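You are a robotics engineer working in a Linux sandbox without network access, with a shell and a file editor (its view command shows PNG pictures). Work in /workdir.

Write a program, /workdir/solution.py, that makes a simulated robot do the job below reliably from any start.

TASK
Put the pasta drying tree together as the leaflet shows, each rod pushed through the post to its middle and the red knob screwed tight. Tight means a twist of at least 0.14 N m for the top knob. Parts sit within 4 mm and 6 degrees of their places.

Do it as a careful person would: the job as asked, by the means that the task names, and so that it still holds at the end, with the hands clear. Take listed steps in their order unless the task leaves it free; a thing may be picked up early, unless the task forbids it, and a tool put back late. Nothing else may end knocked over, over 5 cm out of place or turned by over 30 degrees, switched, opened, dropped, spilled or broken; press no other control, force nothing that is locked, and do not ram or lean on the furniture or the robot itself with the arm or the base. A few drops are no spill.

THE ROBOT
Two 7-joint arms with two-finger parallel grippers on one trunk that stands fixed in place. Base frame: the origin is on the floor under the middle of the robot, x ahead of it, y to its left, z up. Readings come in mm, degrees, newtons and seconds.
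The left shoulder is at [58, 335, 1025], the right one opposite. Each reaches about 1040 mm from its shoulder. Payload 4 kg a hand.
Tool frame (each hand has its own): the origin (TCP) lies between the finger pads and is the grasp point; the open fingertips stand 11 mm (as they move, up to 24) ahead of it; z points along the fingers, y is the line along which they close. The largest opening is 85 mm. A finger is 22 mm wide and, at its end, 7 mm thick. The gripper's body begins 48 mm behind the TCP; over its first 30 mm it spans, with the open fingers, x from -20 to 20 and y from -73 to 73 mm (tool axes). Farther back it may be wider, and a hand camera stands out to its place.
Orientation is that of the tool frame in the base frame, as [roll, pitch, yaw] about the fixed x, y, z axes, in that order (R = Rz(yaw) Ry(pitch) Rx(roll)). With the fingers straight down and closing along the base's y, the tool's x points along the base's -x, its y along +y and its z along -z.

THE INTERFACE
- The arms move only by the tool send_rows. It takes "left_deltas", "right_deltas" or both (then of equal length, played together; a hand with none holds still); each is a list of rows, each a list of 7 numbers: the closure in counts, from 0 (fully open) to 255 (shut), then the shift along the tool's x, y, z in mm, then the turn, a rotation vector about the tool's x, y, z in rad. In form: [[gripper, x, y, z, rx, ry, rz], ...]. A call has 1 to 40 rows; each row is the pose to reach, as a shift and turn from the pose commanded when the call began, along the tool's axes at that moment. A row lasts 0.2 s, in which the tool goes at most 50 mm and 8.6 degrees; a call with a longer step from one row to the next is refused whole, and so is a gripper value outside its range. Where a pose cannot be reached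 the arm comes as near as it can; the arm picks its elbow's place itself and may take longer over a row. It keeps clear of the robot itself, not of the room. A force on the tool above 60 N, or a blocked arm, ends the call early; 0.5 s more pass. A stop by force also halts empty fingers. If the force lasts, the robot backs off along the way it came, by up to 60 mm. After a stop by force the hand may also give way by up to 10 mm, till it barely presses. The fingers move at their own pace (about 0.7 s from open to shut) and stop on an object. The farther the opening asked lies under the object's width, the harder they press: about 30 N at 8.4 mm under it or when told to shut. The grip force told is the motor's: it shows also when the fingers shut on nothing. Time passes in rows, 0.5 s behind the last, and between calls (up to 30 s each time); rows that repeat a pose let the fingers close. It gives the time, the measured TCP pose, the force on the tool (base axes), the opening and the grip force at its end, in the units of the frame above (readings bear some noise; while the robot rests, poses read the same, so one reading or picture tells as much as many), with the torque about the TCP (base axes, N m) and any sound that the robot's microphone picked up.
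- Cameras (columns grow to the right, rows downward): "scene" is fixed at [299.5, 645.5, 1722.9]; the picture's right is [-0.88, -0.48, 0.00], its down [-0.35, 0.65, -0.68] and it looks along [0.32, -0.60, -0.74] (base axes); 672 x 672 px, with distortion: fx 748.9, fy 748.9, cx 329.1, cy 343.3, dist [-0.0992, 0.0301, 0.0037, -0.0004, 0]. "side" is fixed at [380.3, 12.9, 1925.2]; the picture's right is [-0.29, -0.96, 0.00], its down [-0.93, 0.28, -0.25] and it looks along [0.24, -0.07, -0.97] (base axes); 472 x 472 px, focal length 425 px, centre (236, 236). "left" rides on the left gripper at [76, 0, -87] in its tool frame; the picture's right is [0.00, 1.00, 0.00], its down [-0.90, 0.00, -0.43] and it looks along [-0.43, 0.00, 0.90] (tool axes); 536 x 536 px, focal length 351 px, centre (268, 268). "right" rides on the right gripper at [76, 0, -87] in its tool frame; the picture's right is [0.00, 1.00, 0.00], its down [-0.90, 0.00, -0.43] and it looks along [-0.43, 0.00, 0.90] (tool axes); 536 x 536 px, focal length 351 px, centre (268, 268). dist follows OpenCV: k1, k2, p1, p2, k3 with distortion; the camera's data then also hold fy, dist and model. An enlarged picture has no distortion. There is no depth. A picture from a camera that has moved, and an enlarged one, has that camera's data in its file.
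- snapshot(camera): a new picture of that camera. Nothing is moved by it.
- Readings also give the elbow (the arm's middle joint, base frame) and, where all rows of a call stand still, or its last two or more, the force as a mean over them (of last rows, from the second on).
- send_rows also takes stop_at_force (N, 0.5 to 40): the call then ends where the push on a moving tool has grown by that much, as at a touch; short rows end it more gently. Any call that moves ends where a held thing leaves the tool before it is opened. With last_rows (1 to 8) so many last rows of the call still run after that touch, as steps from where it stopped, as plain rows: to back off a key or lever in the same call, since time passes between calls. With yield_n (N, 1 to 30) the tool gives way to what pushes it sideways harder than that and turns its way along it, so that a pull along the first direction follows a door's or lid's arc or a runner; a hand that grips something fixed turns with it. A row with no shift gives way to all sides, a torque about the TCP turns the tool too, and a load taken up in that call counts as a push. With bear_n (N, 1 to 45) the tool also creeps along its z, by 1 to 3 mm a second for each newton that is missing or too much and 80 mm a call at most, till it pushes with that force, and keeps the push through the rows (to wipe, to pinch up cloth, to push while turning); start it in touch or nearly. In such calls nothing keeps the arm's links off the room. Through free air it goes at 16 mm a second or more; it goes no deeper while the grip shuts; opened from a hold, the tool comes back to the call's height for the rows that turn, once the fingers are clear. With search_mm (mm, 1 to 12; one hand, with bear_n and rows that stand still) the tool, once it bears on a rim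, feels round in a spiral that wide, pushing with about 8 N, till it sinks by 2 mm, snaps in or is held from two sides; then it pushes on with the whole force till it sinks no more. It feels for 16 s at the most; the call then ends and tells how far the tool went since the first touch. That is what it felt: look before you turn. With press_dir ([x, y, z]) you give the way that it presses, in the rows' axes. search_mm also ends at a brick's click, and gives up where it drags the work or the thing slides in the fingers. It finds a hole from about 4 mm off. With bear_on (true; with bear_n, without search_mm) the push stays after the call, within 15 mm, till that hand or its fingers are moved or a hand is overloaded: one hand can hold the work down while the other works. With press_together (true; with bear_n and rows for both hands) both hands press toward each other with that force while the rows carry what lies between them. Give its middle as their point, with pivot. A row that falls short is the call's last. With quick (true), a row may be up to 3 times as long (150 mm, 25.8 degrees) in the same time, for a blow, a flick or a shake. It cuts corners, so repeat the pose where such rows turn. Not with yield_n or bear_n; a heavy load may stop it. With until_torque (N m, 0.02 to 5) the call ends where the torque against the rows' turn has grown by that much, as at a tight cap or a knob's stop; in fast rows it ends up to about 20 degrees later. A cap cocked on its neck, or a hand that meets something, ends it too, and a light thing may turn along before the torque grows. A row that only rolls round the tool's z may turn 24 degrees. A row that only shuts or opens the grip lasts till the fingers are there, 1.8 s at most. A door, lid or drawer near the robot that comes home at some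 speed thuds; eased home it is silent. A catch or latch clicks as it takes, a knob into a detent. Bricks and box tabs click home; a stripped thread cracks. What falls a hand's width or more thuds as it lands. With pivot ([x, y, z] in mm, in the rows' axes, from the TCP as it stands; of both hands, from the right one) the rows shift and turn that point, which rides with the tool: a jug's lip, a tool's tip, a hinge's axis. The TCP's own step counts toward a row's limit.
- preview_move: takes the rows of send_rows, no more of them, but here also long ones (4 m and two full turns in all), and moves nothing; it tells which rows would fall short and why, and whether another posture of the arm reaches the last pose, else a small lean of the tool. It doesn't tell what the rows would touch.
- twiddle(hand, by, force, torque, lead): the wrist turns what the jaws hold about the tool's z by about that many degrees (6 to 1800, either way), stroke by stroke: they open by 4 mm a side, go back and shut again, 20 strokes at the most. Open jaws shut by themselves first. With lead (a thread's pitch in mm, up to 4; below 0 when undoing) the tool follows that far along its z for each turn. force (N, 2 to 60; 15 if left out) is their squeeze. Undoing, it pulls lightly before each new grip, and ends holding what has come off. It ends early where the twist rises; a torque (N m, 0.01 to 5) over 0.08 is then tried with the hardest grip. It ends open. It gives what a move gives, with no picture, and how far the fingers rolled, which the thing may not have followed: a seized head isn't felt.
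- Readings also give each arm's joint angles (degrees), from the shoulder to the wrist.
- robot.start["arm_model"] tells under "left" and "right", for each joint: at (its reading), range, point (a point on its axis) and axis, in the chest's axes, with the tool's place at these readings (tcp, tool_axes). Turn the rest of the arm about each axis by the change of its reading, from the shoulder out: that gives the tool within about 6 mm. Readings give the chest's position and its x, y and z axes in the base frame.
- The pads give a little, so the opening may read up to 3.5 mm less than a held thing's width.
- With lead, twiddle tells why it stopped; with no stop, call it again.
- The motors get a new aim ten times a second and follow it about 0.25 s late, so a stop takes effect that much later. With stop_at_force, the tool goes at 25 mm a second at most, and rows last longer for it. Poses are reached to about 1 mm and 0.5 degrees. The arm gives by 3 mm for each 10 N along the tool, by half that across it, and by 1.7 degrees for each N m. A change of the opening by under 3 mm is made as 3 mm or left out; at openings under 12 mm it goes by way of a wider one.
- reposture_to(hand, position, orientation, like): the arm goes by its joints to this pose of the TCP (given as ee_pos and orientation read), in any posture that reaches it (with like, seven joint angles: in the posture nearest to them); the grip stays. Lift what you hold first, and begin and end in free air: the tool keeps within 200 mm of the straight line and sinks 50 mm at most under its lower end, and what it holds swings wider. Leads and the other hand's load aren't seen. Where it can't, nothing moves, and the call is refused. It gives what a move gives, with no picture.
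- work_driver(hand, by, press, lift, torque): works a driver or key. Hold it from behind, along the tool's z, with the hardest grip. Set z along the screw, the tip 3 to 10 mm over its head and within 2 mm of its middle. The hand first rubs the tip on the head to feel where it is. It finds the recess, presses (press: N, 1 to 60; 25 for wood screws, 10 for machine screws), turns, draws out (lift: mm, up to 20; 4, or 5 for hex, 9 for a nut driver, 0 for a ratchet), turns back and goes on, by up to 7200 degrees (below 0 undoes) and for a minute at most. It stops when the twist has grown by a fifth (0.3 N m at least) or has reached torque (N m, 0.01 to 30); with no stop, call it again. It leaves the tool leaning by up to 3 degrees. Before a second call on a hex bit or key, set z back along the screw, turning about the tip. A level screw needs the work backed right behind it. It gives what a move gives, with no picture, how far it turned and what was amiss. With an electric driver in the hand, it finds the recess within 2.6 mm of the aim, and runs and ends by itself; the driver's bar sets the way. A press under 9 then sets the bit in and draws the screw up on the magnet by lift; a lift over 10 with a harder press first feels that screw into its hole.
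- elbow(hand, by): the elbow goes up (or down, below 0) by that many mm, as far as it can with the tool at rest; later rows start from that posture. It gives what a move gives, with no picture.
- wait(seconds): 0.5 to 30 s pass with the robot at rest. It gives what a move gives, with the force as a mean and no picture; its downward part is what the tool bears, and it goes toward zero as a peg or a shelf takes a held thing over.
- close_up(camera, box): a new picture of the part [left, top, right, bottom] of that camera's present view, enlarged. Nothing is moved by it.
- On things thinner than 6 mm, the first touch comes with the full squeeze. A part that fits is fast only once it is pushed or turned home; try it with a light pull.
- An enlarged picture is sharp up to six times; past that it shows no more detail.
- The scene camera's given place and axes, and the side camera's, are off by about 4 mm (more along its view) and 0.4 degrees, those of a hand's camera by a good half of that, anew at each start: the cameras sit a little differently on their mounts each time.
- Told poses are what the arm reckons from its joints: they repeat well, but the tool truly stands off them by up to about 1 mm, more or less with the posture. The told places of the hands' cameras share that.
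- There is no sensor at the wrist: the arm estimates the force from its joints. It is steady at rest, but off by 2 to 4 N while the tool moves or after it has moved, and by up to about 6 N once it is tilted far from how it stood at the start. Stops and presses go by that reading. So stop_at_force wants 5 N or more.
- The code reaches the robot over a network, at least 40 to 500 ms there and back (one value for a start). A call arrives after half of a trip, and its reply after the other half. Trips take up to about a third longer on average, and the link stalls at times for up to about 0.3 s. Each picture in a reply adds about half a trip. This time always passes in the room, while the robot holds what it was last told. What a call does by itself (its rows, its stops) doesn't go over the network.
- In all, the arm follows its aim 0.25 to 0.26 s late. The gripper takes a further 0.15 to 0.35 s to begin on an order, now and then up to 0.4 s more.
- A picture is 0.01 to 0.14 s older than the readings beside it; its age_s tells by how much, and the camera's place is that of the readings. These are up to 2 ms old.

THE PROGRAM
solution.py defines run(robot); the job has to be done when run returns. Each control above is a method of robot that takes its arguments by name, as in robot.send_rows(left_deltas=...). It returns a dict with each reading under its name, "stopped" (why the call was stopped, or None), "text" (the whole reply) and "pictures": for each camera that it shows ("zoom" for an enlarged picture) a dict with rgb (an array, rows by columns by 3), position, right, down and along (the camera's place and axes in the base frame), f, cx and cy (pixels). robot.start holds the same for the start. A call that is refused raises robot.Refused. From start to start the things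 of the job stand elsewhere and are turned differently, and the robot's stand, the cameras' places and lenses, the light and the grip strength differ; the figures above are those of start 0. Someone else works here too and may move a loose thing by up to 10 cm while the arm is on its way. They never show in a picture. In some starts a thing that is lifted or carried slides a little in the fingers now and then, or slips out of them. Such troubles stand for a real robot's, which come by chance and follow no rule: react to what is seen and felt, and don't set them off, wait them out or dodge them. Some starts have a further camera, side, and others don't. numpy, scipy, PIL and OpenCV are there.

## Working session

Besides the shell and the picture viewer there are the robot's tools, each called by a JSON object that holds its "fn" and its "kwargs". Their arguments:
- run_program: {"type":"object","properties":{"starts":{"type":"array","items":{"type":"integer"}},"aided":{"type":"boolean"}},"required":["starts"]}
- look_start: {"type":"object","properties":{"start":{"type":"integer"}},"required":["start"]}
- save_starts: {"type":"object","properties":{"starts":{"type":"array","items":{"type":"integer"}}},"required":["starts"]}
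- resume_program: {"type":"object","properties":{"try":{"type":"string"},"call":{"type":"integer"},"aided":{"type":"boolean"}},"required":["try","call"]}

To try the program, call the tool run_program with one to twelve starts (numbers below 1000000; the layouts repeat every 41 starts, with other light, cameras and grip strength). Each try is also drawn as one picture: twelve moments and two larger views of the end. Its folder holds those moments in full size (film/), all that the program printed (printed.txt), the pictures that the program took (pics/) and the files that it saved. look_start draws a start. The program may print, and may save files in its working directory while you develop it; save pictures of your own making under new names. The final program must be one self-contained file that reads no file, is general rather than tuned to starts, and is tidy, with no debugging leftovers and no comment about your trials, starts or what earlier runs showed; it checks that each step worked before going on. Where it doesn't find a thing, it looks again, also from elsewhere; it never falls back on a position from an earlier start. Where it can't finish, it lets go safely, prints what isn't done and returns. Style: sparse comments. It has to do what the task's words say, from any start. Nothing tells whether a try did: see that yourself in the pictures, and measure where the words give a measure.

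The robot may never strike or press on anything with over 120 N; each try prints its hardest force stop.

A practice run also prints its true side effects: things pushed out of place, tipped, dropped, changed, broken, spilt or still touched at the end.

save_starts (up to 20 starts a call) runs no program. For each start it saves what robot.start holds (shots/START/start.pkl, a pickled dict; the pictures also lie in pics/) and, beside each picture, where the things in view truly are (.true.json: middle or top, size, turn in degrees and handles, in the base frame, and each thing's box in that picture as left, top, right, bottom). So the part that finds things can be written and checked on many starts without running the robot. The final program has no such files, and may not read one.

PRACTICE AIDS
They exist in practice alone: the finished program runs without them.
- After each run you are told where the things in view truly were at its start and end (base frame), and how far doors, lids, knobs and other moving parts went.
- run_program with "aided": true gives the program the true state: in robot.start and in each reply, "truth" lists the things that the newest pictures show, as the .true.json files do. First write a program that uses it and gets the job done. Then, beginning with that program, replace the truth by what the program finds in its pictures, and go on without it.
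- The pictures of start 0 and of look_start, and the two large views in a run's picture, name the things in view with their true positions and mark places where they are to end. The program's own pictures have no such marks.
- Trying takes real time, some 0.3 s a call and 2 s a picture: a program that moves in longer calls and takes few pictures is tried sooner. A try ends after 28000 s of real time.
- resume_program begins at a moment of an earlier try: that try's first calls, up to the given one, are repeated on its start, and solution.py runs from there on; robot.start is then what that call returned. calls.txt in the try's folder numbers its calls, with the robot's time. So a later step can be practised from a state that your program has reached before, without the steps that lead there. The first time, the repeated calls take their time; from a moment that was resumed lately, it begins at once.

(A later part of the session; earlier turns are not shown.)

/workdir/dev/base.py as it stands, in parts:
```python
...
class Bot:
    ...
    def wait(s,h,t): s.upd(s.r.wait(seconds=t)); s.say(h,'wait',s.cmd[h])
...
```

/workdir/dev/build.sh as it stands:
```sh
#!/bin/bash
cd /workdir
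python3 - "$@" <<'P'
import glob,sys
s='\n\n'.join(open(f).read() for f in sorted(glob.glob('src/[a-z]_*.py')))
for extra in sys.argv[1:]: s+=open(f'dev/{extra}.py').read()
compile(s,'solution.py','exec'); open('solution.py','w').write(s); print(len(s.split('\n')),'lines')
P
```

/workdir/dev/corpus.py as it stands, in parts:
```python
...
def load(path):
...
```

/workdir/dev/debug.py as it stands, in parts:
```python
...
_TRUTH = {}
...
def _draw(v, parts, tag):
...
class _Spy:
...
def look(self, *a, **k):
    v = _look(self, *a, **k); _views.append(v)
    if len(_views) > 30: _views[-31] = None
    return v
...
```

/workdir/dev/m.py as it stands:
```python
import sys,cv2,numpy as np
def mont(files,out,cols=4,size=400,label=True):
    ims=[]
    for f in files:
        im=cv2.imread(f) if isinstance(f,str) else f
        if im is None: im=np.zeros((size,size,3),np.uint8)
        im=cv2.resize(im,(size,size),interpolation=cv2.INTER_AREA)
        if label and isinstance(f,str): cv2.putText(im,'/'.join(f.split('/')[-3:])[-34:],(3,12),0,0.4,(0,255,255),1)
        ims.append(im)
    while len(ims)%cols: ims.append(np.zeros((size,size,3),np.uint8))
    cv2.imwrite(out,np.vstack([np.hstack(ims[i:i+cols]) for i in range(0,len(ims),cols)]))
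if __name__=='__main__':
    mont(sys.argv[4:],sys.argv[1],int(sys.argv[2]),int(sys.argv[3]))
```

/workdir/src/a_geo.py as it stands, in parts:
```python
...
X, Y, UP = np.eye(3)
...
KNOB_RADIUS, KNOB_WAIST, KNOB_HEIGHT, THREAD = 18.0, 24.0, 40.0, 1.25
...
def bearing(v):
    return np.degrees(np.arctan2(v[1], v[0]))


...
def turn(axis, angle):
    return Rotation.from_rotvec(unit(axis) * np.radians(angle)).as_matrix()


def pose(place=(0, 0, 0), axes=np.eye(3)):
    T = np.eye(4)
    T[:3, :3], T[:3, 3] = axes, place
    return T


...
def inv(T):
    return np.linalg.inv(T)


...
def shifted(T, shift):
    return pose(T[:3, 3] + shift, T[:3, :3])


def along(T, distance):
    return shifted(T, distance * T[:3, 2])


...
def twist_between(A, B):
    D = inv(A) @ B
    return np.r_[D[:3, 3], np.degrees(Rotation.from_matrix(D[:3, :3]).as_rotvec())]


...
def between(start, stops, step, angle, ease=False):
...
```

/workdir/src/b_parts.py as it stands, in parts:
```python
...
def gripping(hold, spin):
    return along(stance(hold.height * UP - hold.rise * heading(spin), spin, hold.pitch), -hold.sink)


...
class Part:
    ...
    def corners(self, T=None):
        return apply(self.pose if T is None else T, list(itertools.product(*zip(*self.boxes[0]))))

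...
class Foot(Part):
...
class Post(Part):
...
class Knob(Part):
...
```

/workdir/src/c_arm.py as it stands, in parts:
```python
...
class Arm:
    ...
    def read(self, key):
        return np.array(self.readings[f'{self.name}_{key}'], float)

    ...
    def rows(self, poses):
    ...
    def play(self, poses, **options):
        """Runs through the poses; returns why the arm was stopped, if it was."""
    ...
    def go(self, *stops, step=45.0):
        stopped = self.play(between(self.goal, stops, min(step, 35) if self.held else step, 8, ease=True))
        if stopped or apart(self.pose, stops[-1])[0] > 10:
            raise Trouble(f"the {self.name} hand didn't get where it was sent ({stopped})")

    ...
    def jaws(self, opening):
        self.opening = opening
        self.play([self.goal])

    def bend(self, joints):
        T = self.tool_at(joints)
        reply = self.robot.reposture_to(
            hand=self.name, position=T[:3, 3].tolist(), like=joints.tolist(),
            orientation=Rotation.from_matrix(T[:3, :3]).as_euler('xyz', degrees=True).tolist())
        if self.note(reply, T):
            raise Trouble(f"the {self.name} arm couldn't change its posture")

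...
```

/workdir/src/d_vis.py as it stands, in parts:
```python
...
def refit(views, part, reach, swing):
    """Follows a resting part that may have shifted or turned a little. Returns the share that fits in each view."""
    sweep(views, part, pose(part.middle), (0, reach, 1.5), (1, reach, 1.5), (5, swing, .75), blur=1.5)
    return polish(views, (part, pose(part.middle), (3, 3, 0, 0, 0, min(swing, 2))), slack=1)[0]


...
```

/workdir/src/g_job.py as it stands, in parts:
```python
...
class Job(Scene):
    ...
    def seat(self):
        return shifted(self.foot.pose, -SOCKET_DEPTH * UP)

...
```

```bash
cd /workdir && for s in 3 7; do grep -n "REFUSED\|unwind\|draw_back\|make_way\|^!!\|repo\|preview" runs/024_start$s/log.txt | cut -c1-230 | head -50; echo; done
```

```text
9:make_way call 30 t=51.0 cpu 0.0 left None
15:  preview 46 right hand would fall short: row 4 (row 4: joint 7 at its end (1 is at the shoulder); short by 28.0 mm and 8.0 degrees; another posture of the arm reaches the last pose)
16:  preview 47 right hand would fall short: row 6 (row 6: joint 6, 7 at its end (1 is at the shoulder); short by 14.0 mm and 10.0 degrees; another posture of the arm reaches the last pose)
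17:  preview 48 right hand would fall short: row 4 (row 4: joint 7 at its end (1 is at the shoulder); short by 35.0 mm and 8.0 degrees; another posture of the arm reaches the last pose)
18:  preview 49 right hand would fall short: row 4, 5 (row 4: joint 6, 7 at its end (1 is at the shoulder); short by 26.0 mm and 7.0 degrees; another posture of the arm reaches the last pose)
19:  preview 50 right hand would fall short: row 6 (row 6: joint 7 at its end (1 is at the shoulder); short by 21.0 mm and 10.0 degrees; another posture of the arm reaches the last pose)
20:  51 repo r [769.5, -281.3, 1267.2] F [-2.2, -0.5, -0.9] M [0.43, -0.7, 0.14] 85.0 [-46  46 -94  89 -70 -41 100] 
21:  52 repo r [744.6, -301.6, 1279.2] F [-1.1, 0.2, 0.4] M [0.57, -0.64, -0.08] 85.0 [-60  44 -83  89 -32   7  78] 
22:  53 repo r [583.2, -413.1, 1068.7] F [-2.4, -0.1, 0.5] M [0.19, -0.49, -0.17] 85.0 [-74  43 -73  90  -2  51  67] 
23:unwind call 53 t=78.3 cpu 0.0 right True

9:make_way call 30 t=59.0 cpu 0.0 left None
17:  preview 52 right hand would fall short: row 6, 7 (row 6: joint 1 at its end (1 is at the shoulder); short by 10.0 mm and 4.0 degrees; another posture of the arm reaches the last pose)
18:  preview 53 right hand would fall short: row 8, 9 (row 8: joint 1 at its end (1 is at the shoulder); short by 37.0 mm and 0.0 degrees; another posture of the arm reaches the last pose)
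19:  preview 54 right hand would fall short: row 8, 9 (row 8: joint 1 at its end (1 is at the shoulder); short by 39.0 mm and 0.0 degrees; another posture of the arm reaches the last pose)
20:  preview 55 right hand would fall short: row 7, 8 (row 7: joint 1 at its end (1 is at the shoulder); short by 15.0 mm and 5.0 degrees; another posture of the arm reaches the last pose)
21:  preview 56 right hand would fall short: row 8 (row 8: joint 1 at its end (1 is at the shoulder); short by 61.0 mm and 12.0 degrees; another posture of the arm reaches the last pose)
22:  57 repo r [716.6, -300.4, 1389.2] F [-1.0, 0.1, -3.4] M [0.15, -0.39, -0.22] 85.3 [109 -34  90  86 -33  13  92] 
23:  58 repo r [577.9, -102.7, 1615.5] F [0.1, -0.3, -4.3] M [0.19, -0.4, -0.01] 85.3 [ 86 -10  50  84 -49 -14  91] 
24:  59 repo r [591.6, 118.6, 1473.8] F [-0.5, -1.1, -3.4] M [0.14, -0.35, 0.02] 85.3 [ 63  16  12  81 -56 -39  80] 
25:  60 repo r [684.9, 123.8, 1153.1] F [0.3, 0.1, -1.4] M [0.13, -0.05, -0.05] 85.3 [ 38  43 -30  78 -67 -66  74] 
26:  61 repo r [661.3, -22.4, 883.5] F [-0.6, -1.5, -0.5] M [0.22, 0.04, 0.04] 85.3 [ 16  66 -64  75 -81 -88  67] 
27:unwind call 61 t=123.9 cpu 0.0 right True
44:  preview 98 left hand would fall short: row 1, 2, 3 (row 1: joint 6, 7 at its end (1 is at the shoulder); short by 5.0 mm and 0.0 degrees; another posture of the arm reaches the last pose)
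45:  preview 99 left hand would fall short: row 2, 3, 4 (row 2: joint 6, 7 at its end (1 is at the shoulder); short by 24.0 mm and 2.0 degrees; another posture of the arm reaches the last pose)
46:  preview 100 left hand would fall short: row 2, 3, 4 (row 2: joint 6, 7 at its end (1 is at the shoulder); short by 61.0 mm and 5.0 degrees; another posture of the arm reaches the last pose)
47:  preview 101 left hand would fall short: row 3, 4 (row 3: joint 6, 7 at its end (1 is at the shoulder); short by 58.0 mm and 5.0 degrees; another posture of the arm reaches the last pose)
48:  preview 102 left hand would fall short: row 3, 4, 5 (row 3: joint 6, 7 at its end (1 is at the shoulder); short by 9.0 mm and 1.0 degrees; another posture of the arm reaches the last pose)
49:unwind call 102 t=181.5 cpu 0.1 left False
50:  preview 103 left hand would fall short: row 3, 4 (row 3: joint 6, 7 at its end (1 is at the shoulder); short by 27.0 mm and 0.0 degrees; no clear posture reaches the last pose from here; it does with the tool tur
51:draw_back call 105 t=186.2 cpu 0.0 left None
52:  preview 106 left hand would fall short: row 2, 3, 4 (row 2: joint 6, 7 at its end (1 is at the shoulder); short by 19.0 mm and 1.0 degrees; another posture of the arm reaches the last pose)
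53:  preview 107 left hand would fall short: row 3, 4, 5 (row 3: joint 6, 7 at its end (1 is at the shoulder); short by 38.0 mm and 2.0 degrees; another posture of the arm reaches the last pose)
54:  preview 108 left hand would fall short: row 2, 3, 4 (row 2: joint 6, 7 at its end (1 is at the shoulder); short by 37.0 mm and 3.0 degrees; another posture of the arm reaches the last pose)
55:  preview 109 left hand would fall short: row 3, 4, 5 (row 3: joint 6, 7 at its end (1 is at the shoulder); short by 6.0 mm and 0.0 degrees; another posture of the arm reaches the last pose)
56:  preview 110 left hand would fall short: row 4, 5, 6 (row 4: joint 6, 7 at its end (1 is at the shoulder); short by 41.0 mm and 1.0 degrees; another posture of the arm reaches the last pose)
57:unwind call 110 t=186.2 cpu 0.1 left False
58:draw_back call 112 t=190.6 cpu 0.0 left None
59:  preview 113 left hand would fall short: row 2, 3, 4, 5 (row 2: joint 6, 7 at its end (1 is at the shoulder); short by 12.0 mm and 1.0 degrees; another posture of the arm reaches the last pose)
60:  preview 114 left hand would fall short: row 3, 4, 5, 6 (row 3: joint 6, 7 at its end (1 is at the shoulder); short by 48.0 mm and 3.0 degrees; another posture of the arm reaches the last pose)
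98:  preview 194 right hand would fall short: row 2, 3, 4 (row 2: joint 7 at its end (1 is at the shoulder); short by 39.0 mm and 14.0 degrees; another posture of the arm reaches the last pose)
99:  preview 195 right hand would fall short: row 3, 4, 5, 6 (row 3: joint 7 at its end (1 is at the shoulder); short by 10.0 mm and 13.0 degrees; another posture of the arm reaches the last pose)
100:  preview 196 right hand would fall short: row 2, 3, 4 (row 2: joint 7 at its end (1 is at the shoulder); short by 47.0 mm and 14.0 degrees; another posture of the arm reaches the last pose)
101:  preview 197 right hand would fall short: row 3, 4, 5, 6 (row 3: joint 7 at its end (1 is at the shoulder); short by 15.0 mm and 13.0 degrees; another posture of the arm reaches the last pose)
102:  preview 198 right hand would fall short: row 2, 3, 4, 5 (row 2: joint 7 at its end (1 is at the shoulder); short by 41.0 mm and 14.0 degrees; another posture of the arm reaches the last pose)
103:  199 repo r [786.0, -151.2, 1007.8] F [-1.9, 0.7, -3.2] M [0.34, -0.48, -0.35] 28.4 [-38  80 -89  92 -66 -22 147] 
104:  200 repo r [665.8, -237.9, 1034.6] F [-0.2, 1.5, -4.5] M [0.73, -0.39, -0.1] 28.4 [-60  83 -83 102 -29  17 121] 
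105:  201 repo r [403.1, -296.0, 946.4] F [-1.5, 2.6, -5.3] M [0.9, -0.17, -0.21] 28.4 [-82  87 -76 111   1  56 102] 
106:unwind call 201 t=339.5 cpu 0.0 right True
171:make_way call 343 t=588.3 cpu 0.0 left None
172:unwind call 343 t=588.3 cpu 0.2 right False
173:draw_back call 345 t=592.2 cpu 0.0 right None
183:  preview 363 left hand would fall short: row 12, 13 (row 12: joint 7 at its end (1 is at the shoulder); short by 2.0 mm and 14.0 degrees; another posture of the arm reaches the last pose)
184:  preview 364 left hand would fall short: row 12, 13 (row 12: joint 7 at its end (1 is at the shoulder); short by 2.0 mm and 14.0 degrees; another posture of the arm reaches the last pose)
185:  preview 365 left hand would fall short: row 13, 14 (row 13: joint 7 at its end (1 is at the shoulder); short by 2.0 mm and 14.0 degrees; another posture of the arm reaches the last pose)
186:  preview 366 left hand would fall short: row 13, 14 (row 13: joint 7 at its end (1 is at the shoulder); short by 2.0 mm and 14.0 degrees; another posture of the arm reaches the last pose)
187:  preview 367 left hand would fall short: row 14, 15 (row 14: joint 7 at its end (1 is at the shoulder); short by 2.0 mm and 14.0 degrees; another posture of the arm reaches the last pose)
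188:unwind call 367 t=625.1 cpu 0.2 left False
189:draw_back call 369 t=630.7 cpu 0.0 left None
190:  preview 370 left hand would fall short: row 13, 14 (row 13: joint 7 at its end (1 is at the shoulder); short by 2.0 mm and 14.0 degrees; another posture of the arm reaches the last pose)
191:  preview 371 left hand would fall short: row 13, 14 (row 13: joint 7 at its end (1 is at the shoulder); short by 2.0 mm and 14.0 degrees; another posture of the arm reaches the last pose)
```

```bash
cd /workdir && grep -n -B1 "reposture" runs/024_start7/calls.txt | cut -c1-200 | head -40; grep -c . runs/024_start7/calls.txt; ls -la --time-style=full-iso runs/024_start3 | head -8;  ls -la --time-style=full-iso runs/024_start*/log.txt runs/023_start3/log.txt
```

```text
56-56 109.8 s preview_move
57:57 112.8 s reposture_to
58:58 115.5 s reposture_to
59:59 118.2 s reposture_to
60:60 121.3 s reposture_to
61:61 123.9 s reposture_to
--
198-198 330.7 s preview_move
199:199 333.6 s reposture_to
200:200 336.5 s reposture_to
201:201 339.5 s reposture_to
--
374-374 632.3 s preview_move
375:375 635.6 s reposture_to
376:376 638.5 s reposture_to
377:377 641.6 s reposture_to
378:378 644.7 s reposture_to
--
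569-569 1045.7 s preview_move
570:570 1049.5 s reposture_to
571:571 1053.1 s reposture_to
572:572 1056.4 s reposture_to
--
586-586 1077.5 s preview_move
587:587 1080.7 s reposture_to
588:588 1084.2 s reposture_to
589:589 1087.6 s reposture_to
590:590 1091.0 s reposture_to
591:591 1094.3 s reposture_to
--
596-596 1097.2 s preview_move
597:597 1100.7 s reposture_to
598:598 1104.0 s reposture_to
599:599 1107.4 s reposture_to
600:600 1110.7 s reposture_to
601:601 1114.0 s reposture_to
--
649-649 1214.8 s preview_move
650:650 1218.4 s reposture_to
651:651 1221.4 s reposture_to
773
total 23096
drwxr-xr-x  4 agent agent    4096 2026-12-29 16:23:32.374782056 +0000 .
drwxr-xr-x 47 agent agent    4096 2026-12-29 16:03:27.930738035 +0000 ..
-rw-r--r--  1 agent agent   10120 1970-01-01 00:00:00.000000000 +0000 calls.txt
-rw-r--r--  1 agent agent  744935 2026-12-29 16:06:13.841799459 +0000 d008_gauge.pkl
-rw-r--r--  1 agent agent  765185 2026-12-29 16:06:18.803052683 +0000 d010_gauge.pkl
-rw-r--r--  1 agent agent  783056 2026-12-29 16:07:00.670925077 +0000 d013_gauge.pkl
-rw-r--r--  1 agent agent  371946 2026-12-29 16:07:22.562746611 +0000 d016_rods.pkl
-rw-r--r-- 1 agent agent 38151 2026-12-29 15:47:52.342703840 +0000 runs/023_start3/log.txt
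-rw-r--r-- 1 agent agent 68738 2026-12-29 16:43:18.207986576 +0000 runs/024_start1/log.txt
-rw-r--r-- 1 agent agent 19801 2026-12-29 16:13:00.194758951 +0000 runs/024_start15/log.txt
-rw-r--r-- 1 agent agent 21740 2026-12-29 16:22:56.670780751 +0000 runs/024_start3/log.txt
-rw-r--r-- 1 agent agent 44149 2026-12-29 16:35:56.523707122 +0000 runs/024_start7/log.txt
```

```bash
cd /workdir && cat dev/off.py; ls runs/024_start3/film | head; python3 - <<'P'
import pickle
d=pickle.load(open('shots/0/start.pkl','rb'))
print({k:(v if k not in('pictures','text') else '..') for k,v in d.items()})
P
```

```text
import json,glob,os,sys,time
for f in sorted(glob.glob('/workdir/src/[a-z]_*.py')): exec(compile(open(f).read(),f,'exec'))
from m import mont
np.set_printoptions(precision=2,suppress=True,linewidth=170)
class FA:
    def __init__(s,name): s.name=name; s.mount=np.eye(4); s.pose=np.eye(4)
    def blocks(s): return placed(s.pose,hand_blocks(85))
def pic(path):
    c=json.load(open(path[:-4]+'.json')); c={k:(np.array(v) if isinstance(v,list) else v) for k,v in c.items()}
    c['rgb']=cv2.imread(path)[...,::-1].copy(); return c
def views(run):
    log=json.load(open(run+'/log.json')); P=[pic(p) for p in sorted(glob.glob(run+'/pics/*.png')) if '/000_' not in p]
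    arms={n:FA(n) for n in('left','right')}; out=[]; T=[]
    for e in log:
        p=min(P,key=lambda p:np.abs(p['position']-e['pos']).sum()+abs(p['f']-e['f'])); a=arms[e['arm']]; a.pose=np.array(e['pose'])
        v=View(p,a,[a]); v.tag=e['tag']; out.append(v)
        for t in e['truth']:
            if not any(u['name']==t['name'] and u['centre']==t['centre'] for u in T): T.append(t)
    return out,T
def draw(v,parts,k=1):
    im=cv2.resize(v.rgb[...,::-1].astype(np.uint8),None,fx=k,fy=k,interpolation=cv2.INTER_CUBIC)
    for part in parts:
        if part is None: continue
        p,n=v.edges(part,part.pose)
        for u in v.project(apply(part.pose,p)): cv2.circle(im,tuple((((u+.5)*k-.5)*16).astype(int).tolist()),12,(0,255,0),-1,cv2.LINE_AA,4)
    return im
00_0s.png
01_27s.png
02_56s.png
03_111s.png
04_142s.png
05_188s.png
06_241s.png
07_298s.png
08_376s.png
09_525s.png
{'stopped': None, 'text': '..', 'time': 0.0, 'left_ee_pos': [438.1, 615.7, 1043.0], 'left_orientation': [-180.0, 0.0, -180.0], 'left_wrist_force': [0.0, 0.0, 0.0], 'left_ft_torque': [0.0, 0.0, 0.0], 'left_finger_gap': 85.3, 'left_finger_force': 0.0, 'left_joint angles': [-19.7, 24.0, 27.3, 78.5, -10.9, 80.1, -133.1], 'left_elbow': [222.1, 393.9, 1408.0], 'right_ee_pos': [476.0, -263.2, 1040.2], 'right_orientation': [180.0, 0.0, 179.9], 'right_wrist_force': [0.0, 0.0, 0.0], 'right_ft_torque': [0.0, 0.0, 0.0], 'right_finger_gap': 85.3, 'right_finger_force': 0.2, 'right_joint angles': [-36.1, 36.2, -78.9, 87.0, 35.5, 85.9, 136.7], 'right_elbow': [249.9, -482.0, 1368.1], 'chest position': [-0.2, -0.2, 1024.6], 'chest axes': [[1.0, 0.0, 0.0], [0.0, 1.0, 0.0], [0.0, 0.0, 1.0]], 'pictures': '..', 'arm_model': {'left': {'at': [-19.72, 24.03, 27.3, 78.51, -10.92, 80.06, -133.1], 'range': [[-175.0, 175.0], [-126.0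, 126.0], [-175.0, 175.0], [2.0, 145.0], [-175.0, 175.0], [-117.0, 117.0], [-175.0, 175.0]], 'point': [[60.0, 330.0, -128.4], [58.2, 335.1, 0.0], [136.7, 370.0, 192.2], [221.7, 394.4, 383.1], [366.5, 539.8, 345.9], [438.0, 615.9, 327.7], [438.1, 615.7, 160.2]], 'axis': [[0.0, 0.0, -1.0], [-0.3375, 0.9413, 0.0], [0.3833, 0.1374, 0.9134], [-0.6942, 0.6952, 0.1867], [0.6734, 0.7188, -0.1726], [-0.7298, 0.6837, 0.0001], [-0.0001, 0.0, -1.0]], 'slides': [False, False, False, False, False, False, False], 'tcp': [438.1, 615.7, 18.2], 'tool_axes': [[-1.0, 0.0005, 0.0001], [0.0005, 1.0, 0.0], [-0.0001, 0.0, -1.0]]}, 'right': {'at': [-36.08, 36.17, -78.92, 86.96, 35.53, 85.93, 136.73], 'range': [[-175.0, 175.0], [-126.0, 126.0], [-175.0, 175.0], [2.0, 145.0], [-175.0, 175.0], [-117.0, 117.0], [-175.0, 175.0]], 'point': [[60.0, -330.0, -128.4], [56.8, -334.3, 0.0], [153.4, -412.6, 169.8], [250.4, -481.8, 343.4], [398.7, -335.6, 332.4], [475.7, -263.2, 324.9], [475.7, -263.1, 157.5]], 'axis': [[0.0, 0.0, 1.0], [0.5889, 0.8082, 0.0], [-0.4769, 0.3475, -0.8073], [-0.5271, 0.6219, 0.5791], [-0.7277, -0.6823, 0.0705], [-0.684, 0.7294, -0.0007], [-0.0008, 0.0002, 1.0]], 'slides': [False, False, False, False, False, False, False], 'tcp': [475.8, -263.1, 15.4], 'tool_axes': [[-1.0, 0.0019, -0.0008], [0.0019, 1.0, -0.0002], [0.0008, -0.0002, -1.0]]}}}
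```

View /workdir/runs/024_start3/film/06_241s.png

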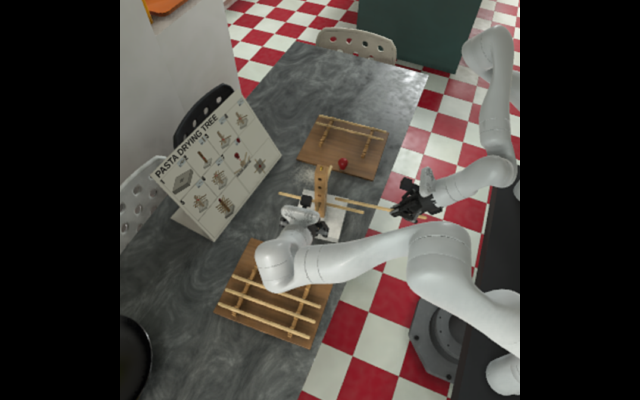

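```bash
cd /workdir && sed -n 1,200p runs/024_start3/log.txt | grep -v "^  " | cut -c1-220 | head -75; ls runs/024_start3/*.png runs/024_start3/film
```

```text
watch call 6 t=15.7 cpu 0.1 left wanted 0 got -0/72 q [ 20   0   7 101   9  47 -17]
watch call 9 t=19.5 cpu 0.0 left wanted -50 got -50/57 q [-28  23  20  94 -56  80 116]
watch call 12 t=23.0 cpu 0.1 right wanted 0 got -1/72 q [-15   2 -29 100  11  47 -18]
watch call 15 t=26.6 cpu 0.0 right wanted 50 got 50/57 q [-62  26 -29  92 -39  67 103]
watch call 18 t=33.2 cpu 0.1 left wanted -65 got -65/48 q [-13  45   4  99 -77  61 138]
watch call 21 t=38.8 cpu 0.1 left wanted -25 got -54/56 q [  38   31    5   86 -157  -43   73]
watch call 24 t=42.8 cpu 0.1 left wanted -15 got -15/55 q [  76   57   74  129 -134   47   98]
watch call 27 t=46.6 cpu 0.1 right wanted 65 got 65/48 q [-29  55 -47 101 -55  19 121]
make_way call 30 t=51.0 cpu 0.0 left None
watch call 32 t=56.4 cpu 0.6 right wanted 25 got 54/56 q [ 19  64 -80  64 -89 -92  42]
watch call 35 t=60.3 cpu 0.1 right wanted 15 got 15/55 q [  6  64 -69 111 -58 -74  68]
watch call 38 t=62.5 cpu 0.1 left wanted 0 got 1/72 q [ 69  38 114  99 -58  74  47]
watch call 41 t=65.6 cpu 0.1 left wanted -50 got -51/57 q [-11  37  57  84 -72 102 121]
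watch call 44 t=68.9 cpu 0.1 right wanted 0 got -1/72 q [ -35   42 -101   90 -110  -83  116]
unwind call 53 t=78.3 cpu 0.0 right True
watch call 55 t=79.2 cpu 0.1 right wanted 50 got 50/57 q [-74  43 -73  89  -2  52  67]
watch call 58 t=98.8 cpu 0.1 right wanted 59 got 59/38 q [-70  81 -71  98   5  32  91]
watch call 61 t=103.5 cpu 0.1 right wanted -31 got -31/63 q [ 14  52 -49  91 -95 -77  56]
watch call 64 t=106.3 cpu 0.1 right wanted 14 got 15/63 q [-25  42 -57 121 -64 -35  78]
identify call 65 t=106.3 cpu 19.0 True foot [712.4  64.9 770. ] 9 post [729.5 250.  766. ] standing False loose 8 odd [] fitted 0 knob (array([ 719.6, -163.5,  772. ]), 0, array([1.6, 0.5, 0. ]))
prepare call 65 t=106.3 cpu 24.7 
plan_for call 65 t=106.3 cpu 0.1 right Hold(height=24.0, pitch=55, sink=12.0, rise=0.0) cost -64 at [ 719.6 -163.5  772. ] pick 15/55 place 15/55 roll 0
plan_for call 65 t=106.3 cpu 0.0 left Hold(height=115, pitch=0, sink=12.0, rise=0.0) cost -55 at [729.5 250.  766. ] pick 114/90 place -81/-0 roll 0
grasp call 71 t=116.9 cpu 0.1 [[98]] [1.9 0.4 0. ] gap 31.8
watch call 76 t=127.3 cpu 0.1 right wanted 9 got 9/44 q [ 22  54 -55 119 -59 -84  43]
gauge call 78 t=127.3 cpu 0.3 [[100, 3], [97, 86]] base [0.6 0.4 0. ] held [ 0.7 -0.1  2. ] grip [-0.   0.4  0.1  0.1  0.  -0.1] basetilt 0.0
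gauge call 81 t=129.3 cpu 0.4 [[97, 0], [86, 97]] base [0.4 0.6 0. ] held [-0.1  0.1  1.4] grip [-0.2  0.3  0.1  0.   0.1 -0. ] basetilt 0.0
stand_post call 86 t=138.5 cpu 1.3 
plan_for call 86 t=138.5 cpu 0.4 right Hold(height=-45, pitch=-38, sink=12, rise=0) cost -49 at [ 752.2 -241.   769. ] pick 4/52 place 9/52 roll 0
grasp call 92 t=146.8 cpu 0.1 [[100]] [0.8 0.4 0. ] gap 10.1
watch call 97 t=157.8 cpu 0.1 left wanted -81 got -80/22 q [-29  67   5  81 -70  99 152]
gauge call 99 t=157.8 cpu 0.2 [[87, 0], [86, 100]] base [ 1.  -0.3  0.2] held [ 1.1  0.5 -0.4] grip [ 0.1 -0.2 -0.2 -0.1 -0.1 -0.1] basetilt 0.1
unmoved call 102 t=162.1 cpu 0.1 True [[87]] base [ 1.3 -0.2  0.6] held [ 1.   0.4 -0.5]
measure_rods call 106 t=171.7 cpu 0.1 [[94]] [-0.1] [array([ 1.5, -0.5,  0.5])]
thread_rod call 106 t=171.7 cpu 1.4 
plan_for call 106 t=171.7 cpu 0.5 left Hold(height=-45, pitch=-38, sink=12, rise=0) cost -40 at [730.1 318.8 769. ] pick 4/52 place -81/52 roll -0
grasp call 112 t=181.4 cpu 0.1 [[100]] [1.9 0.1 0. ] gap 10.1
watch call 117 t=192.1 cpu 0.1 right wanted 9 got 54/14 q [-44  99 -57 127  54 -40  59]
gauge call 119 t=192.1 cpu 0.3 [[78, 13], [57, 98]] base [1.8 1.1 0.2] held [ 0.7 -0.3 -0.1] grip [ 0.1  0.5 -0.9  0.  -0.2 -0.2] basetilt 0.2
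unmoved call 122 t=198.0 cpu 0.1 True [[96]] base [2.4 1.3 0.9] held [1.1 0.3 0.7]
measure_rods call 126 t=208.2 cpu 0.1 [[91]] [-0.1  2.9] [array([2.3, 2.2, 0.7])]
thread_rod call 126 t=208.2 cpu 1.2 
watch call 137 t=222.8 cpu 0.1 right wanted 9 got 9/45 q [  15   61  -87  117  -64 -106   62]
measure_rods call 138 t=222.8 cpu 0.1 [[93]] [-0.1  1.2] [array([ 2.4,  0.7, -0.1])]
plan_for call 138 t=222.8 cpu 0.3 right Hold(height=-45, pitch=-38, sink=12, rise=0) cost -48 at [ 755.1 -285.8  769. ] pick 4/52 place 9/52 roll 0
grasp call 144 t=231.8 cpu 0.1 [[100]] [ 0.7 -0.4  0. ] gap 10.1
watch call 149 t=243.0 cpu 0.1 left wanted -81 got -81/22 q [-34  62  -2  82 -65  96 146]
gauge call 151 t=243.0 cpu 0.3 [[85, 40], [73, 92]] base [ 1.  -0.   0.2] held [ 0.4  0.5 -0.6] grip [ 0.2 -0.4 -0.1  0.  -0.1  0.2] basetilt 0.5
unmoved call 154 t=247.3 cpu 0.1 True [[82]] base [ 1.2 -0.4  0.2] held [ 0.6 -0.2 -0. ]
measure_rods call 158 t=256.9 cpu 0.1 [[74]] [-0.1  1.2 -0.4] [array([ 2.5, -0.4,  0.8])]
thread_rod call 158 t=256.9 cpu 1.3 
plan_for call 158 t=256.9 cpu 0.4 left Hold(height=-45, pitch=-38, sink=12, rise=0) cost -39 at [726.7 363.6 769. ] pick 4/52 place -81/52 roll -0
grasp call 164 t=266.6 cpu 0.1 [[100]] [1.7 0.1 0. ] gap 10.1
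watch call 169 t=276.8 cpu 0.1 right wanted 9 got 54/14 q [-48 104 -70 130  34 -33  78]
gauge call 171 t=276.8 cpu 0.3 [[77, 57], [17, 85]] base [0.4 0.4 0.3] held [ 0.   4.6 -0.8] grip [ 0.9  0.3 -5.9 -0.1 -0.   0.1] basetilt 0.2
gauge call 174 t=278.2 cpu 0.3 [[19, 67], [10, 96]] base [0.5 0.9 0.3] held [-0.3  4.4 -0.1] grip [ 0.8  0.5 -6.  -0.  -0.1  0.1] basetilt 0.2
unmoved call 177 t=282.6 cpu 0.1 True [[100]] base [1.6 0.9 0.7] held [ 1.   4.9 -0.2]
measure_rods call 181 t=292.5 cpu 0.1 [[95]] [-0.1  1.2 -0.4 -0.6] [array([1.8, 2.6, 0.9])]
thread_rod call 181 t=292.5 cpu 1.5 
plan_for call 181 t=292.5 cpu 0.2 right Hold(height=-45, pitch=-38, sink=12, rise=0) cost -48 at [ 758.1 -331.   769. ] pick 4/52 place 9/52 roll 0
grasp call 187 t=301.1 cpu 0.1 [[100]] [ 0.8 -0.3  0. ] gap 10.1
watch call 192 t=311.2 cpu 0.1 left wanted -81 got -81/22 q [-32  58   1  82 -68  99 143]
gauge call 194 t=311.2 cpu 0.3 [[92, 87], [84, 100]] base [0.3 0.4 0.1] held [ 0.4 -0.   0.2] grip [ 0.1  0.1 -0.6  0.   0.1  0.2] basetilt 0.3
unmoved call 197 t=315.6 cpu 0.1 True [[84]] base [ 1.   0.2 -0. ] held [ 0.4  0.3 -0.5]
measure_rods call 201 t=325.2 cpu 0.1 [[84]] [-0.1  1.2 -0.4 -0.6 -0.2] [array([0.9, 0.2, 0.8])]
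thread_rod call 201 t=325.2 cpu 1.1 
plan_for call 201 t=325.2 cpu 0.2 left Hold(height=-45, pitch=-38, sink=12, rise=0) cost -38 at [720.8 453.7 769. ] pick 4/52 place -81/52 roll -0
grasp call 207 t=334.8 cpu 0.1 [[100]] [1.3 0.1 0. ] gap 10.1
watch call 212 t=344.4 cpu 0.1 right wanted 9 got 9/34 q [ 53  35 -34 110 -79 -78  44]
gauge call 214 t=344.4 cpu 0.3 [[82, 94], [95, 96]] base [0.8 0.4 0.2] held [0.8 0.1 0.4] grip [-0.2  0.6 -1.  -0.  -0.2  0.2] basetilt 0.2
unmoved call 217 t=348.7 cpu 0.0 True [[97]] base [1.1 0.5 0. ] held [0.6 0.1 1.1]
measure_rods call 221 t=358.5 cpu 0.1 [[92]] [-0.1  1.2 -0.4 -0.6 -0.2 -1.8] [array([ 2.2, -0.1,  0.6])]
thread_rod call 221 t=358.5 cpu 1.0 
plan_for call 221 t=358.5 cpu 0.1 right Hold(height=-45, pitch=-38, sink=12, rise=0) cost -46 at [ 761.1 -375.9  769. ] pick 4/52 place 9/52 roll 0
grasp call 227 t=368.9 cpu 0.1 [[100]] [ 0.8 -0.2  0. ] gap 10.1
runs/024_start3/film.png

runs/024_start3/film:
00_0s.png
01_27s.png
02_56s.png
03_111s.png
04_142s.png
05_188s.png
06_241s.png
07_298s.png
08_376s.png
09_525s.png
10_648s.png
11_797s.png
```

```bash
cd /workdir && awk '/^place_knob/{f=1} f' runs/024_start3/log.txt | cut -c1-250 | tail -42; sed -n 395,422p runs/024_start3/calls.txt | tr '\n' ';'
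```

```text
  346 send l [710.2, 72.1, 1033.6] F [-1.5, 1.5, -0.1] M [-0.15, -0.12, 0.1] 35.7 [ 11  48  10  47 -42  79  80] 
knob_gap call 348 t=605.1 cpu 0.1 [[99]] 3.3740603959280246 [([711.0, 64.0, 1019.0], -55.0), ([711.0, 64.0, 877.0], -171.0)]
  351 send l [710.4, 72.2, 1033.3] F [-4.2, 1.8, -0.8] M [-0.26, -0.51, 0.23] 34.3 [ 11  48  10  47 -42  79  80] 
  355 send l [710.0, 72.7, 1033.5] F [-1.3, 2.0, -1.9] M [-0.47, -0.22, -0.07] 35.7 [ 10  47   8  47 -40  78  80] 
  359 send l [704.7, 64.4, 1032.4] F [-0.7, -1.5, 1.3] M [0.05, 0.17, 0.04] 35.7 [ 59  44  56  70 -24  50 -21] stopped in row 4 (left hand): the torque grew by the amount asked; the commanded pose is now the measured one
knob_gap call 361 t=630.6 cpu 0.1 [[98]] 2.701963713075256 [([711.0, 64.0, 1019.0], 94.0), ([711.0, 64.0, 877.0], -171.0)]
  364 send l [710.4, 71.8, 1032.3] F [-1.3, 1.0, 0.1] M [-0.25, -0.19, 0.05] 34.3 [ 10  48   6  46 -39  78  80] 
  368 send l [710.5, 71.9, 1032.3] F [-1.4, 1.9, -0.6] M [-0.24, -0.03, -0.03] 35.7 [ 10  48   6  47 -39  78  80] 
  372 send l [704.5, 63.2, 1032.1] F [-1.8, 0.7, -0.6] M [-0.03, -0.12, -0.17] 35.7 [ 58  43  54  71 -23  49 -19] stopped in row 4 (left hand): the torque grew by the amount asked; the commanded pose is now the measured one
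knob_gap call 374 t=656.9 cpu 0.1 [[98]] 1.8666023651113086 [([711.0, 64.0, 1018.0], -118.0), ([711.0, 64.0, 877.0], -170.0)]
  377 send l [710.9, 72.5, 1031.6] F [0.1, 2.1, 0.4] M [-0.23, 0.1, 0.08] 34.6 [  9  48   4  47 -38  77  79] 
  381 send l [710.5, 72.6, 1031.2] F [-3.0, 2.1, -2.2] M [-0.5, -0.34, 0.07] 35.7 [  9  48   4  47 -37  77  79] 
knob_gap call 383 t=673.9 cpu 0.1 [[97]] 1.1614493209328662 [([711.0, 64.0, 1017.0], 43.0), ([711.0, 64.0, 877.0], -172.0)]
  386 send l [704.7, 64.1, 1031.2] F [-1.3, -1.0, -0.2] M [0.26, 0.04, 0.01] 35.3 [ 57  42  52  71 -21  48 -19] stopped in row 3 (left hand): the torque grew by the amount asked; the commanded pose is now the measured one
knob_gap call 388 t=681.6 cpu 0.1 [[95]] 0.9470805662711921 [([711.0, 64.0, 1017.0], 29.0), ([711.0, 64.0, 877.0], -171.0)]
  391 send l [705.5, 63.6, 1030.3] F [-0.3, -0.9, 0.8] M [0.35, -0.01, 0.02] 35.3 [ 58  45  55  68 -20  52 -27] stopped in row 4 (left hand): the torque grew by the amount asked; the commanded pose is now the measured one
knob_gap call 393 t=687.0 cpu 0.1 [[95]] 1.1288147303106935 [([711.0, 64.0, 1017.0], 21.0), ([711.0, 64.0, 877.0], -171.0)]
  396 send l [710.7, 72.4, 1031.3] F [-2.0, 1.2, -1.4] M [-0.34, -0.23, 0.07] 35.7 [  8  48   2  47 -36  77  79] 
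  400 send l [710.3, 71.9, 1030.6] F [0.2, 0.8, 1.3] M [0.11, -0.34, 0.06] 35.3 [  9  48   3  47 -37  77  79] 
  404 send l [710.3, 72.1, 1030.0] F [-1.3, 1.3, 1.6] M [-0.09, -0.26, 0.38] 34.3 [  9  48   3  47 -36  76  79] 
  408 send l [704.5, 62.3, 1029.8] F [-0.7, 0.0, 0.0] M [0.01, 0.02, -0.18] 35.7 [ 59  47  56  65 -18  55 -34] stopped in row 3 (left hand): the torque grew by the amount asked; the commanded pose is now the measured one
knob_gap call 410 t=732.0 cpu 0.1 [[83]] 0.019496744797687076 [([711.0, 64.0, 1016.0], 81.0), ([711.0, 64.0, 877.0], -170.0)]
  413 send l [704.9, 62.7, 1029.9] F [-2.1, -1.1, -0.4] M [0.29, -0.17, 0.0] 35.7 [ 59  46  56  65 -18  55 -33] stopped in row 3 (left hand): the torque grew by the amount asked; the commanded pose is now the measured one
knob_gap call 415 t=736.9 cpu 0.1 [[83]] 0.08302180709879686 [([711.0, 64.0, 1016.0], 78.0), ([711.0, 64.0, 877.0], -170.0)]
screw_knob call 416 t=739.0 cpu 1.8 
watch call 418 t=745.0 cpu 0.1 left wanted -81 got -81/20 q [-50  86 -64  59 -17  75 108]
measure_rods call 419 t=745.0 cpu 0.1 [[80]] [ 0.9  1.2  1.9 -0.6  1.6 -1.8  0.6 -1.4] [array([-0.1,  0.8,  0.9]), array([-0.2,  0.6,  0.7]), array([0. , 0.6, 0.8]), array([-0.1,  0.8,  0.8])]
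  423 send r [587.1, 44.0, 878.6] F [-1.2, -1.3, -0.5] M [0.46, -0.69, 0.04] 28.0 [ 78  48  44 108 -26  -6 -19] 
  426 send r [590.1, 45.4, 883.0] F [-1.8, 1.0, -0.8] M [0.17, -0.65, -0.23] 10.1 [ 77  48  45 106 -26  -3 -19] 
watch call 430 t=760.4 cpu 0.1 left wanted -80 got -81/20 q [-50  88 -64  58 -16  75 110]
measure_rods call 431 t=760.4 cpu 0.1 [[85]] [ 0.9  1.2 -0.6 -0.6  1.6 -1.8  0.6 -1.4] [array([0.3, 0.8, 0.7])]
watch call 433 t=763.6 cpu 0.1 right wanted 10 got 10/32 q [107  37  52 130 -62 -35   7]
measure_rods call 434 t=763.6 cpu 0.1 [[96]] [ 0.9  0.5 -0.6 -2.4  1.6 -1.6  0.6 -1.7] [array([ 0.7, -0.7,  1.2]), array([ 1.2, -0.6,  1.1]), array([ 1. , -0.7,  1. ]), array([ 1. , -0.8,  1. ])]
  438 send l [688.8, 196.7, 895.3] F [-2.4, 4.3, 0.5] M [-0.29, -0.04, 0.32] 28.3 [-41  84 -63  69 -16  55 108] 
  441 send l [688.2, 200.0, 891.7] F [-1.9, 2.8, 0.4] M [-0.11, -0.32, 0.2] 10.1 [-42  85 -64  68 -16  56 110] 
watch call 445 t=776.3 cpu 0.1 right wanted 10 got 9/32 q [101  38  43 130 -62 -41   5]
measure_rods call 446 t=776.3 cpu 0.1 [[90]] [ 0.9  0.5 -0.6  2.2  1.6 -1.6  0.6 -1.7] [array([1.7, 1.2, 0.3])]
  450 send l [689.1, 201.7, 892.9] F [-2.2, 4.0, 1.3] M [-0.19, 0.12, 0.22] 28.3 [-41  85 -63  68 -16  56 109] 
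  453 send l [689.6, 199.7, 896.3] F [-3.5, 4.0, 1.1] M [-0.29, -0.07, 0.35] 10.1 [-41  84 -63  68 -16  56 108] 
watch call 457 t=787.7 cpu 0.1 right wanted 9 got 9/32 q [101  38  43 130 -62 -41   5]
measure_rods call 458 t=787.7 cpu 0.1 [[94]] [ 0.9  0.5 -0.6 -0.8  1.6 -1.6  0.6 -1.7] [array([1.2, 0.1, 0.8])]
check_rods call 458 t=787.7 cpu 1.5 
395 689.5 s send_rows;396 693.5 s send_rows;397 694.6 s send_rows;398 697.9 s send_rows;399 699.8 s send_rows;400 708.7 s send_rows;401 709.8 s send_rows;402 713.8 s send_rows;403 715.6 s send_rows;404 723.8 s send_rows;405 724.9 s send_rows;406 728.1 s send_rows;407 729.8 s send_rows;408 730.8 s send_rows;409 732.0 s send_rows;410 732.0 s close_up;411 732.9 s send_rows;412 734.7 s send_rows;413 735.8 s send_rows;414 736.9 s send_rows;415 737.0 s close_up;416 739.0 s send_rows;417 739.1 s preview_move;418 745.0 s send_rows;419 745.1 s close_up;420 745.5 s preview_move;421 750.1 s send_rows;422 751.0 s send_rows;
```

```bash
cd /workdir && cat > dev/x_tight.py <<'E'


def run(robot):
    spy = _Spy(robot)
    job = Job(spy)
    arm, helper = job.arms
    robot.start.setdefault('pictures', {})
    lens = dict(rgb=np.zeros((536, 536, 3)), f=351.0)
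    spy.start = dict(robot.start, pictures=dict(left=lens, right=lens))
    hold = Knob.holds[0]
    first = bearing(arm.pose[:3, 2])
    base = (arm.pose @ inv(gripping(hold, first)))[:3, 3]
    print('first', first, 'base', base, arm.gap)
    job.foot = Foot(pose((base[0], base[1], 770), turn(UP, 9)))
    job.post = Post(job.seat()); job.standing = True
    arm.opening = 0
    def see():
        v = job.look(helper, job.foot.corners())
        sh = refit([v], job.foot, 6, 6)
        _draw(v, [job.foot], 'foot')
        return f"foot {bearing(job.foot.pose[:3, 0]):.2f} {sh[0]:.2f} truth " + str([(k[:6], t[0]['yaw'], t[0]['centre']) for k, t in _TRUTH.items() if k in ('marble foot', 'drilled post')])
    print(see())
    yaw0 = bearing(job.foot.pose[:3, 0]); done = False
    for stroke in range(4):
        course = first
        for piece in range(10):
            ts = [pose(base) @ gripping(hold, course - d) for d in (2, 4, 6, 8, 10)]
            course -= 10; base = base - UP * THREAD / 36
            arm.play(ts)
            m1 = arm.read('ft_torque'); f1 = arm.read('wrist_force')
            rep = spy.wait(seconds=.5)
            print(stroke, piece, 'Mz', m1[2], rep['left_ft_torque'], f1, 'lag', np.round(twist_between(arm.goal, arm.pose), 1), see(), [l for l in rep['text'].split('\n') if 'sound' in l])
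            if abs(bearing(job.foot.pose[:3, 0]) - yaw0) > 12: done = True; break
        arm.jaws(48)
        print('open', arm.read('ft_torque'), see())
        if done: break
        arm.play(between(arm.goal, [pose(base) @ gripping(hold, c) for c in np.linspace(course, first, 14)[1:]], 40, 8.5))
        arm.jaws(0)
        print('shut', arm.read('ft_torque'), see())
    arm.go(along(arm.goal, -80))
    # falling short
    T0 = helper.goal
    far = shifted(T0, 900 * UP)
    rep = spy.send_rows(**helper.rows(between(T0, [far], 40, 8)))
    helper.readings.update(rep)
    print('short', rep['stopped'], helper.pose[:3, 3], 'asked', far[:3, 3], [l for l in rep['text'].split('\n') if not l.startswith(('left_', 'right_', 'chest'))])
    P = helper.goal = helper.pose
    rep = spy.send_rows(**helper.rows(between(P, [shifted(P, -200 * UP)], 40, 8)))
    helper.readings.update(rep)
    print('back', rep['stopped'], twist_between(shifted(P, -200 * UP), helper.pose), [l for l in rep['text'].split('\n') if not l.startswith(('left_', 'right_', 'chest'))])
    for d in (0, 10, 30, 60):
        q = helper.read('joint angles'); q[6] -= np.sign(q[6]) * d
        t = spy.time; helper.bend(q); print('bend', d, spy.time - t, helper.read('joint angles') - q)
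E
dev/build.sh debug x_tight
```

```text
1896 lines
```

{"fn": "resume_program", "kwargs": {"try": "024_start3", "call": 399, "aided": true}}

```text
start 3: the program ran to its end; ended at 854 s after 148 calls; force stops 0; side effects: pasta knob is still touched; picture: runs/025_start3/film.png
truly, at the start (base frame, mm): marble foot middle [711.0, 64.0, 755.0], turned -81.0 degrees; drilled post middle [734.0, 250.0, 766.0], turned -86.0 degrees; drying rod middle [719.0, 453.0, 769.0], turned -86.0 degrees; drying rod middle [722.0, 408.0, 769.0], turned -86.0 degrees; drying rod middle [725.0, 363.0, 769.0], turned -86.0 degrees; drying rod middle [728.0, 318.0, 769.0], turned -86.0 degrees; drying rod middle [760.0, -375.0, 769.0], turned -86.0 degrees; drying rod middle [757.0, -330.0, 769.0], turned -86.0 degrees; drying rod middle [754.0, -285.0, 769.0], turned -86.0 degrees; drying rod middle [751.0, -241.0, 769.0], turned -86.0 degrees; top knob middle [718.0, -164.0, 770.0], turned 93.0 degrees; post board middle [726.0, 348.0, 755.0], turned -86.0 degrees
truly, at the end (base frame, mm): marble foot middle [711.0, 64.0, 755.0], turned -81.0 degrees; drilled post middle [675.0, 51.0, 943.0], turned -172.0 degrees; drying rod middle [673.0, 50.0, 996.0], turned -173.0 degrees; drying rod middle [671.0, 49.0, 1036.0], turned -173.0 degrees; drying rod middle [675.0, 50.0, 956.0], turned -173.0 degrees; drying rod middle [676.0, 53.0, 916.0], turned -173.0 degrees; drying rod middle [672.0, 50.0, 1016.0], turned -83.0 degrees; drying rod middle [673.0, 51.0, 976.0], turned -83.0 degrees; drying rod middle [675.0, 51.0, 936.0], turned -83.0 degrees; drying rod middle [677.0, 52.0, 896.0], turned -83.0 degrees; top knob middle [669.0,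 49.0, 1082.0], turned 77.0 degrees
11.0, 64.0, 877.0])] []
3 2 Mz 0.52 [0.16, -0.05, 0.5] [-1.9  0.3  0.9] lag [ 1.1  0.4  1.2  0.2  0.  -0.8] foot 6.74 0.52 truth [('marble', -81.0, [711.0, 64.0, 755.0]), ('drille', -172.0, [711.0, 65.0, 877.0])] []
3 3 Mz 0.21 [0.04, 0.12, 0.31] [-1.2  0.5  1.2] lag [ 1.3 -0.1  1.  -0.1  0.  -0.4] foot 7.01 0.51 truth [('marble', -81.0, [711.0, 64.0, 755.0]), ('drille', -172.0, [710.0, 65.0, 877.0])] []
3 4 Mz 0.15 [-0.34, 0.03, 0.16] [-0.3  1.2 -1. ] lag [ 1.1 -0.5  0.6  0.1  0.1 -0.6] foot 6.96 0.49 truth [('marble', -81.0, [711.0, 64.0, 755.0]), ('drille', -172.0, [710.0, 65.0, 877.0])] []
3 5 Mz 0.42 [-0.05, -0.15, 0.43] [-0.6  0.3  0.2] lag [ 1.6 -0.3  0.7  0.1  0.2 -0.6] foot 7.02 0.48 truth [('marble', -81.0, [711.0, 64.0, 755.0]), ('drille', -172.0, [711.0, 65.0, 877.0])] []
3 6 Mz 0.35 [0.02, 0.01, 0.33] [-2.   1.1  1.8] lag [ 1.4 -0.4  0.5  0.   0.1 -0.2] foot 7.11 0.51 truth [('marble', -81.0, [711.0, 64.0, 755.0]), ('drille', -172.0, [711.0, 65.0, 877.0])] []
3 7 Mz 0.53 [0.1, -0.22, 0.47] [-2.1  0.9  2.1] lag [ 0.7 -0.4  0.   0.1  0.1 -0.7] foot 7.11 0.50 truth [('marble', -81.0, [711.0, 64.0, 755.0]), ('drille', -172.0, [711.0, 65.0, 877.0])] []
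3 8 Mz 0.68 [-0.07, -0.27, 0.66] [-3.   0.   0.3] lag [ 0.8 -0.2  0.7  0.   0.2 -0.6] foot 6.96 0.51 truth [('marble', -81.0, [711.0, 64.0, 755.0]), ('drille', -172.0, [711.0, 65.0, 877.0])] []
3 9 Mz 0.44 [-0.35, -0.31, 0.44] [-3.5  0.2 -0.6] lag [ 0.4 -0.9  0.1 -0.1  0.2 -0.5] foot 7.11 0.50 truth [('marble', -81.0, [711.0, 64.0, 755.0]), ('drille', -172.0, [711.0, 65.0, 877.0])] []
open [-0.2 -0.2  0.2] foot 7.01 0.49 truth [('marble', -81.0, [711.0, 64.0, 755.0]), ('drille', -172.0, [711.0, 64.0, 877.0])]
shut [ 0.3 -0.2  0.1] foot 7.01 0.54 truth [('marble', -81.0, [711.0, 64.0, 755.0]), ('drille', -172.0, [711.0, 64.0, 877.0])]
short None [ 641.2 -127.6 1583.7] asked [ 641.8 -127.2 1913.2] ['time: 843.7', 'right hand out of reach, approached as far as the arm can: row 15 (row 15: joint 4 at its end (1 is at the shoulder); short by 17.0 mm and 0.0 degrees)', "right joints allow a turn about the tool's z of: [40.0, -310.0]"]
back None [ 0.3 -0.3 -0.4  0.   0.  -0. ] ['time: 846.1', "right joints allow a turn about the tool's z of: [90.0, -260.0]"]
bend 0 0.7999999999999545 [-0.2 -0.4  0.1  0.3  0.2 -0.2 -0.2]
bend 10 1.3000000000000682 [-0.2 -0.2  0.1  0.2 -0.1 -0.5 -0.2]
bend 30 2.199999999999932 [-0.1 -0.2  0.3  0.  -0.1 -0.5 -0.3]
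bend 60 3.800000000000068 [ 0.2 -0.4  0.7  0.3 -0.1 -0.4 -0.4]
```

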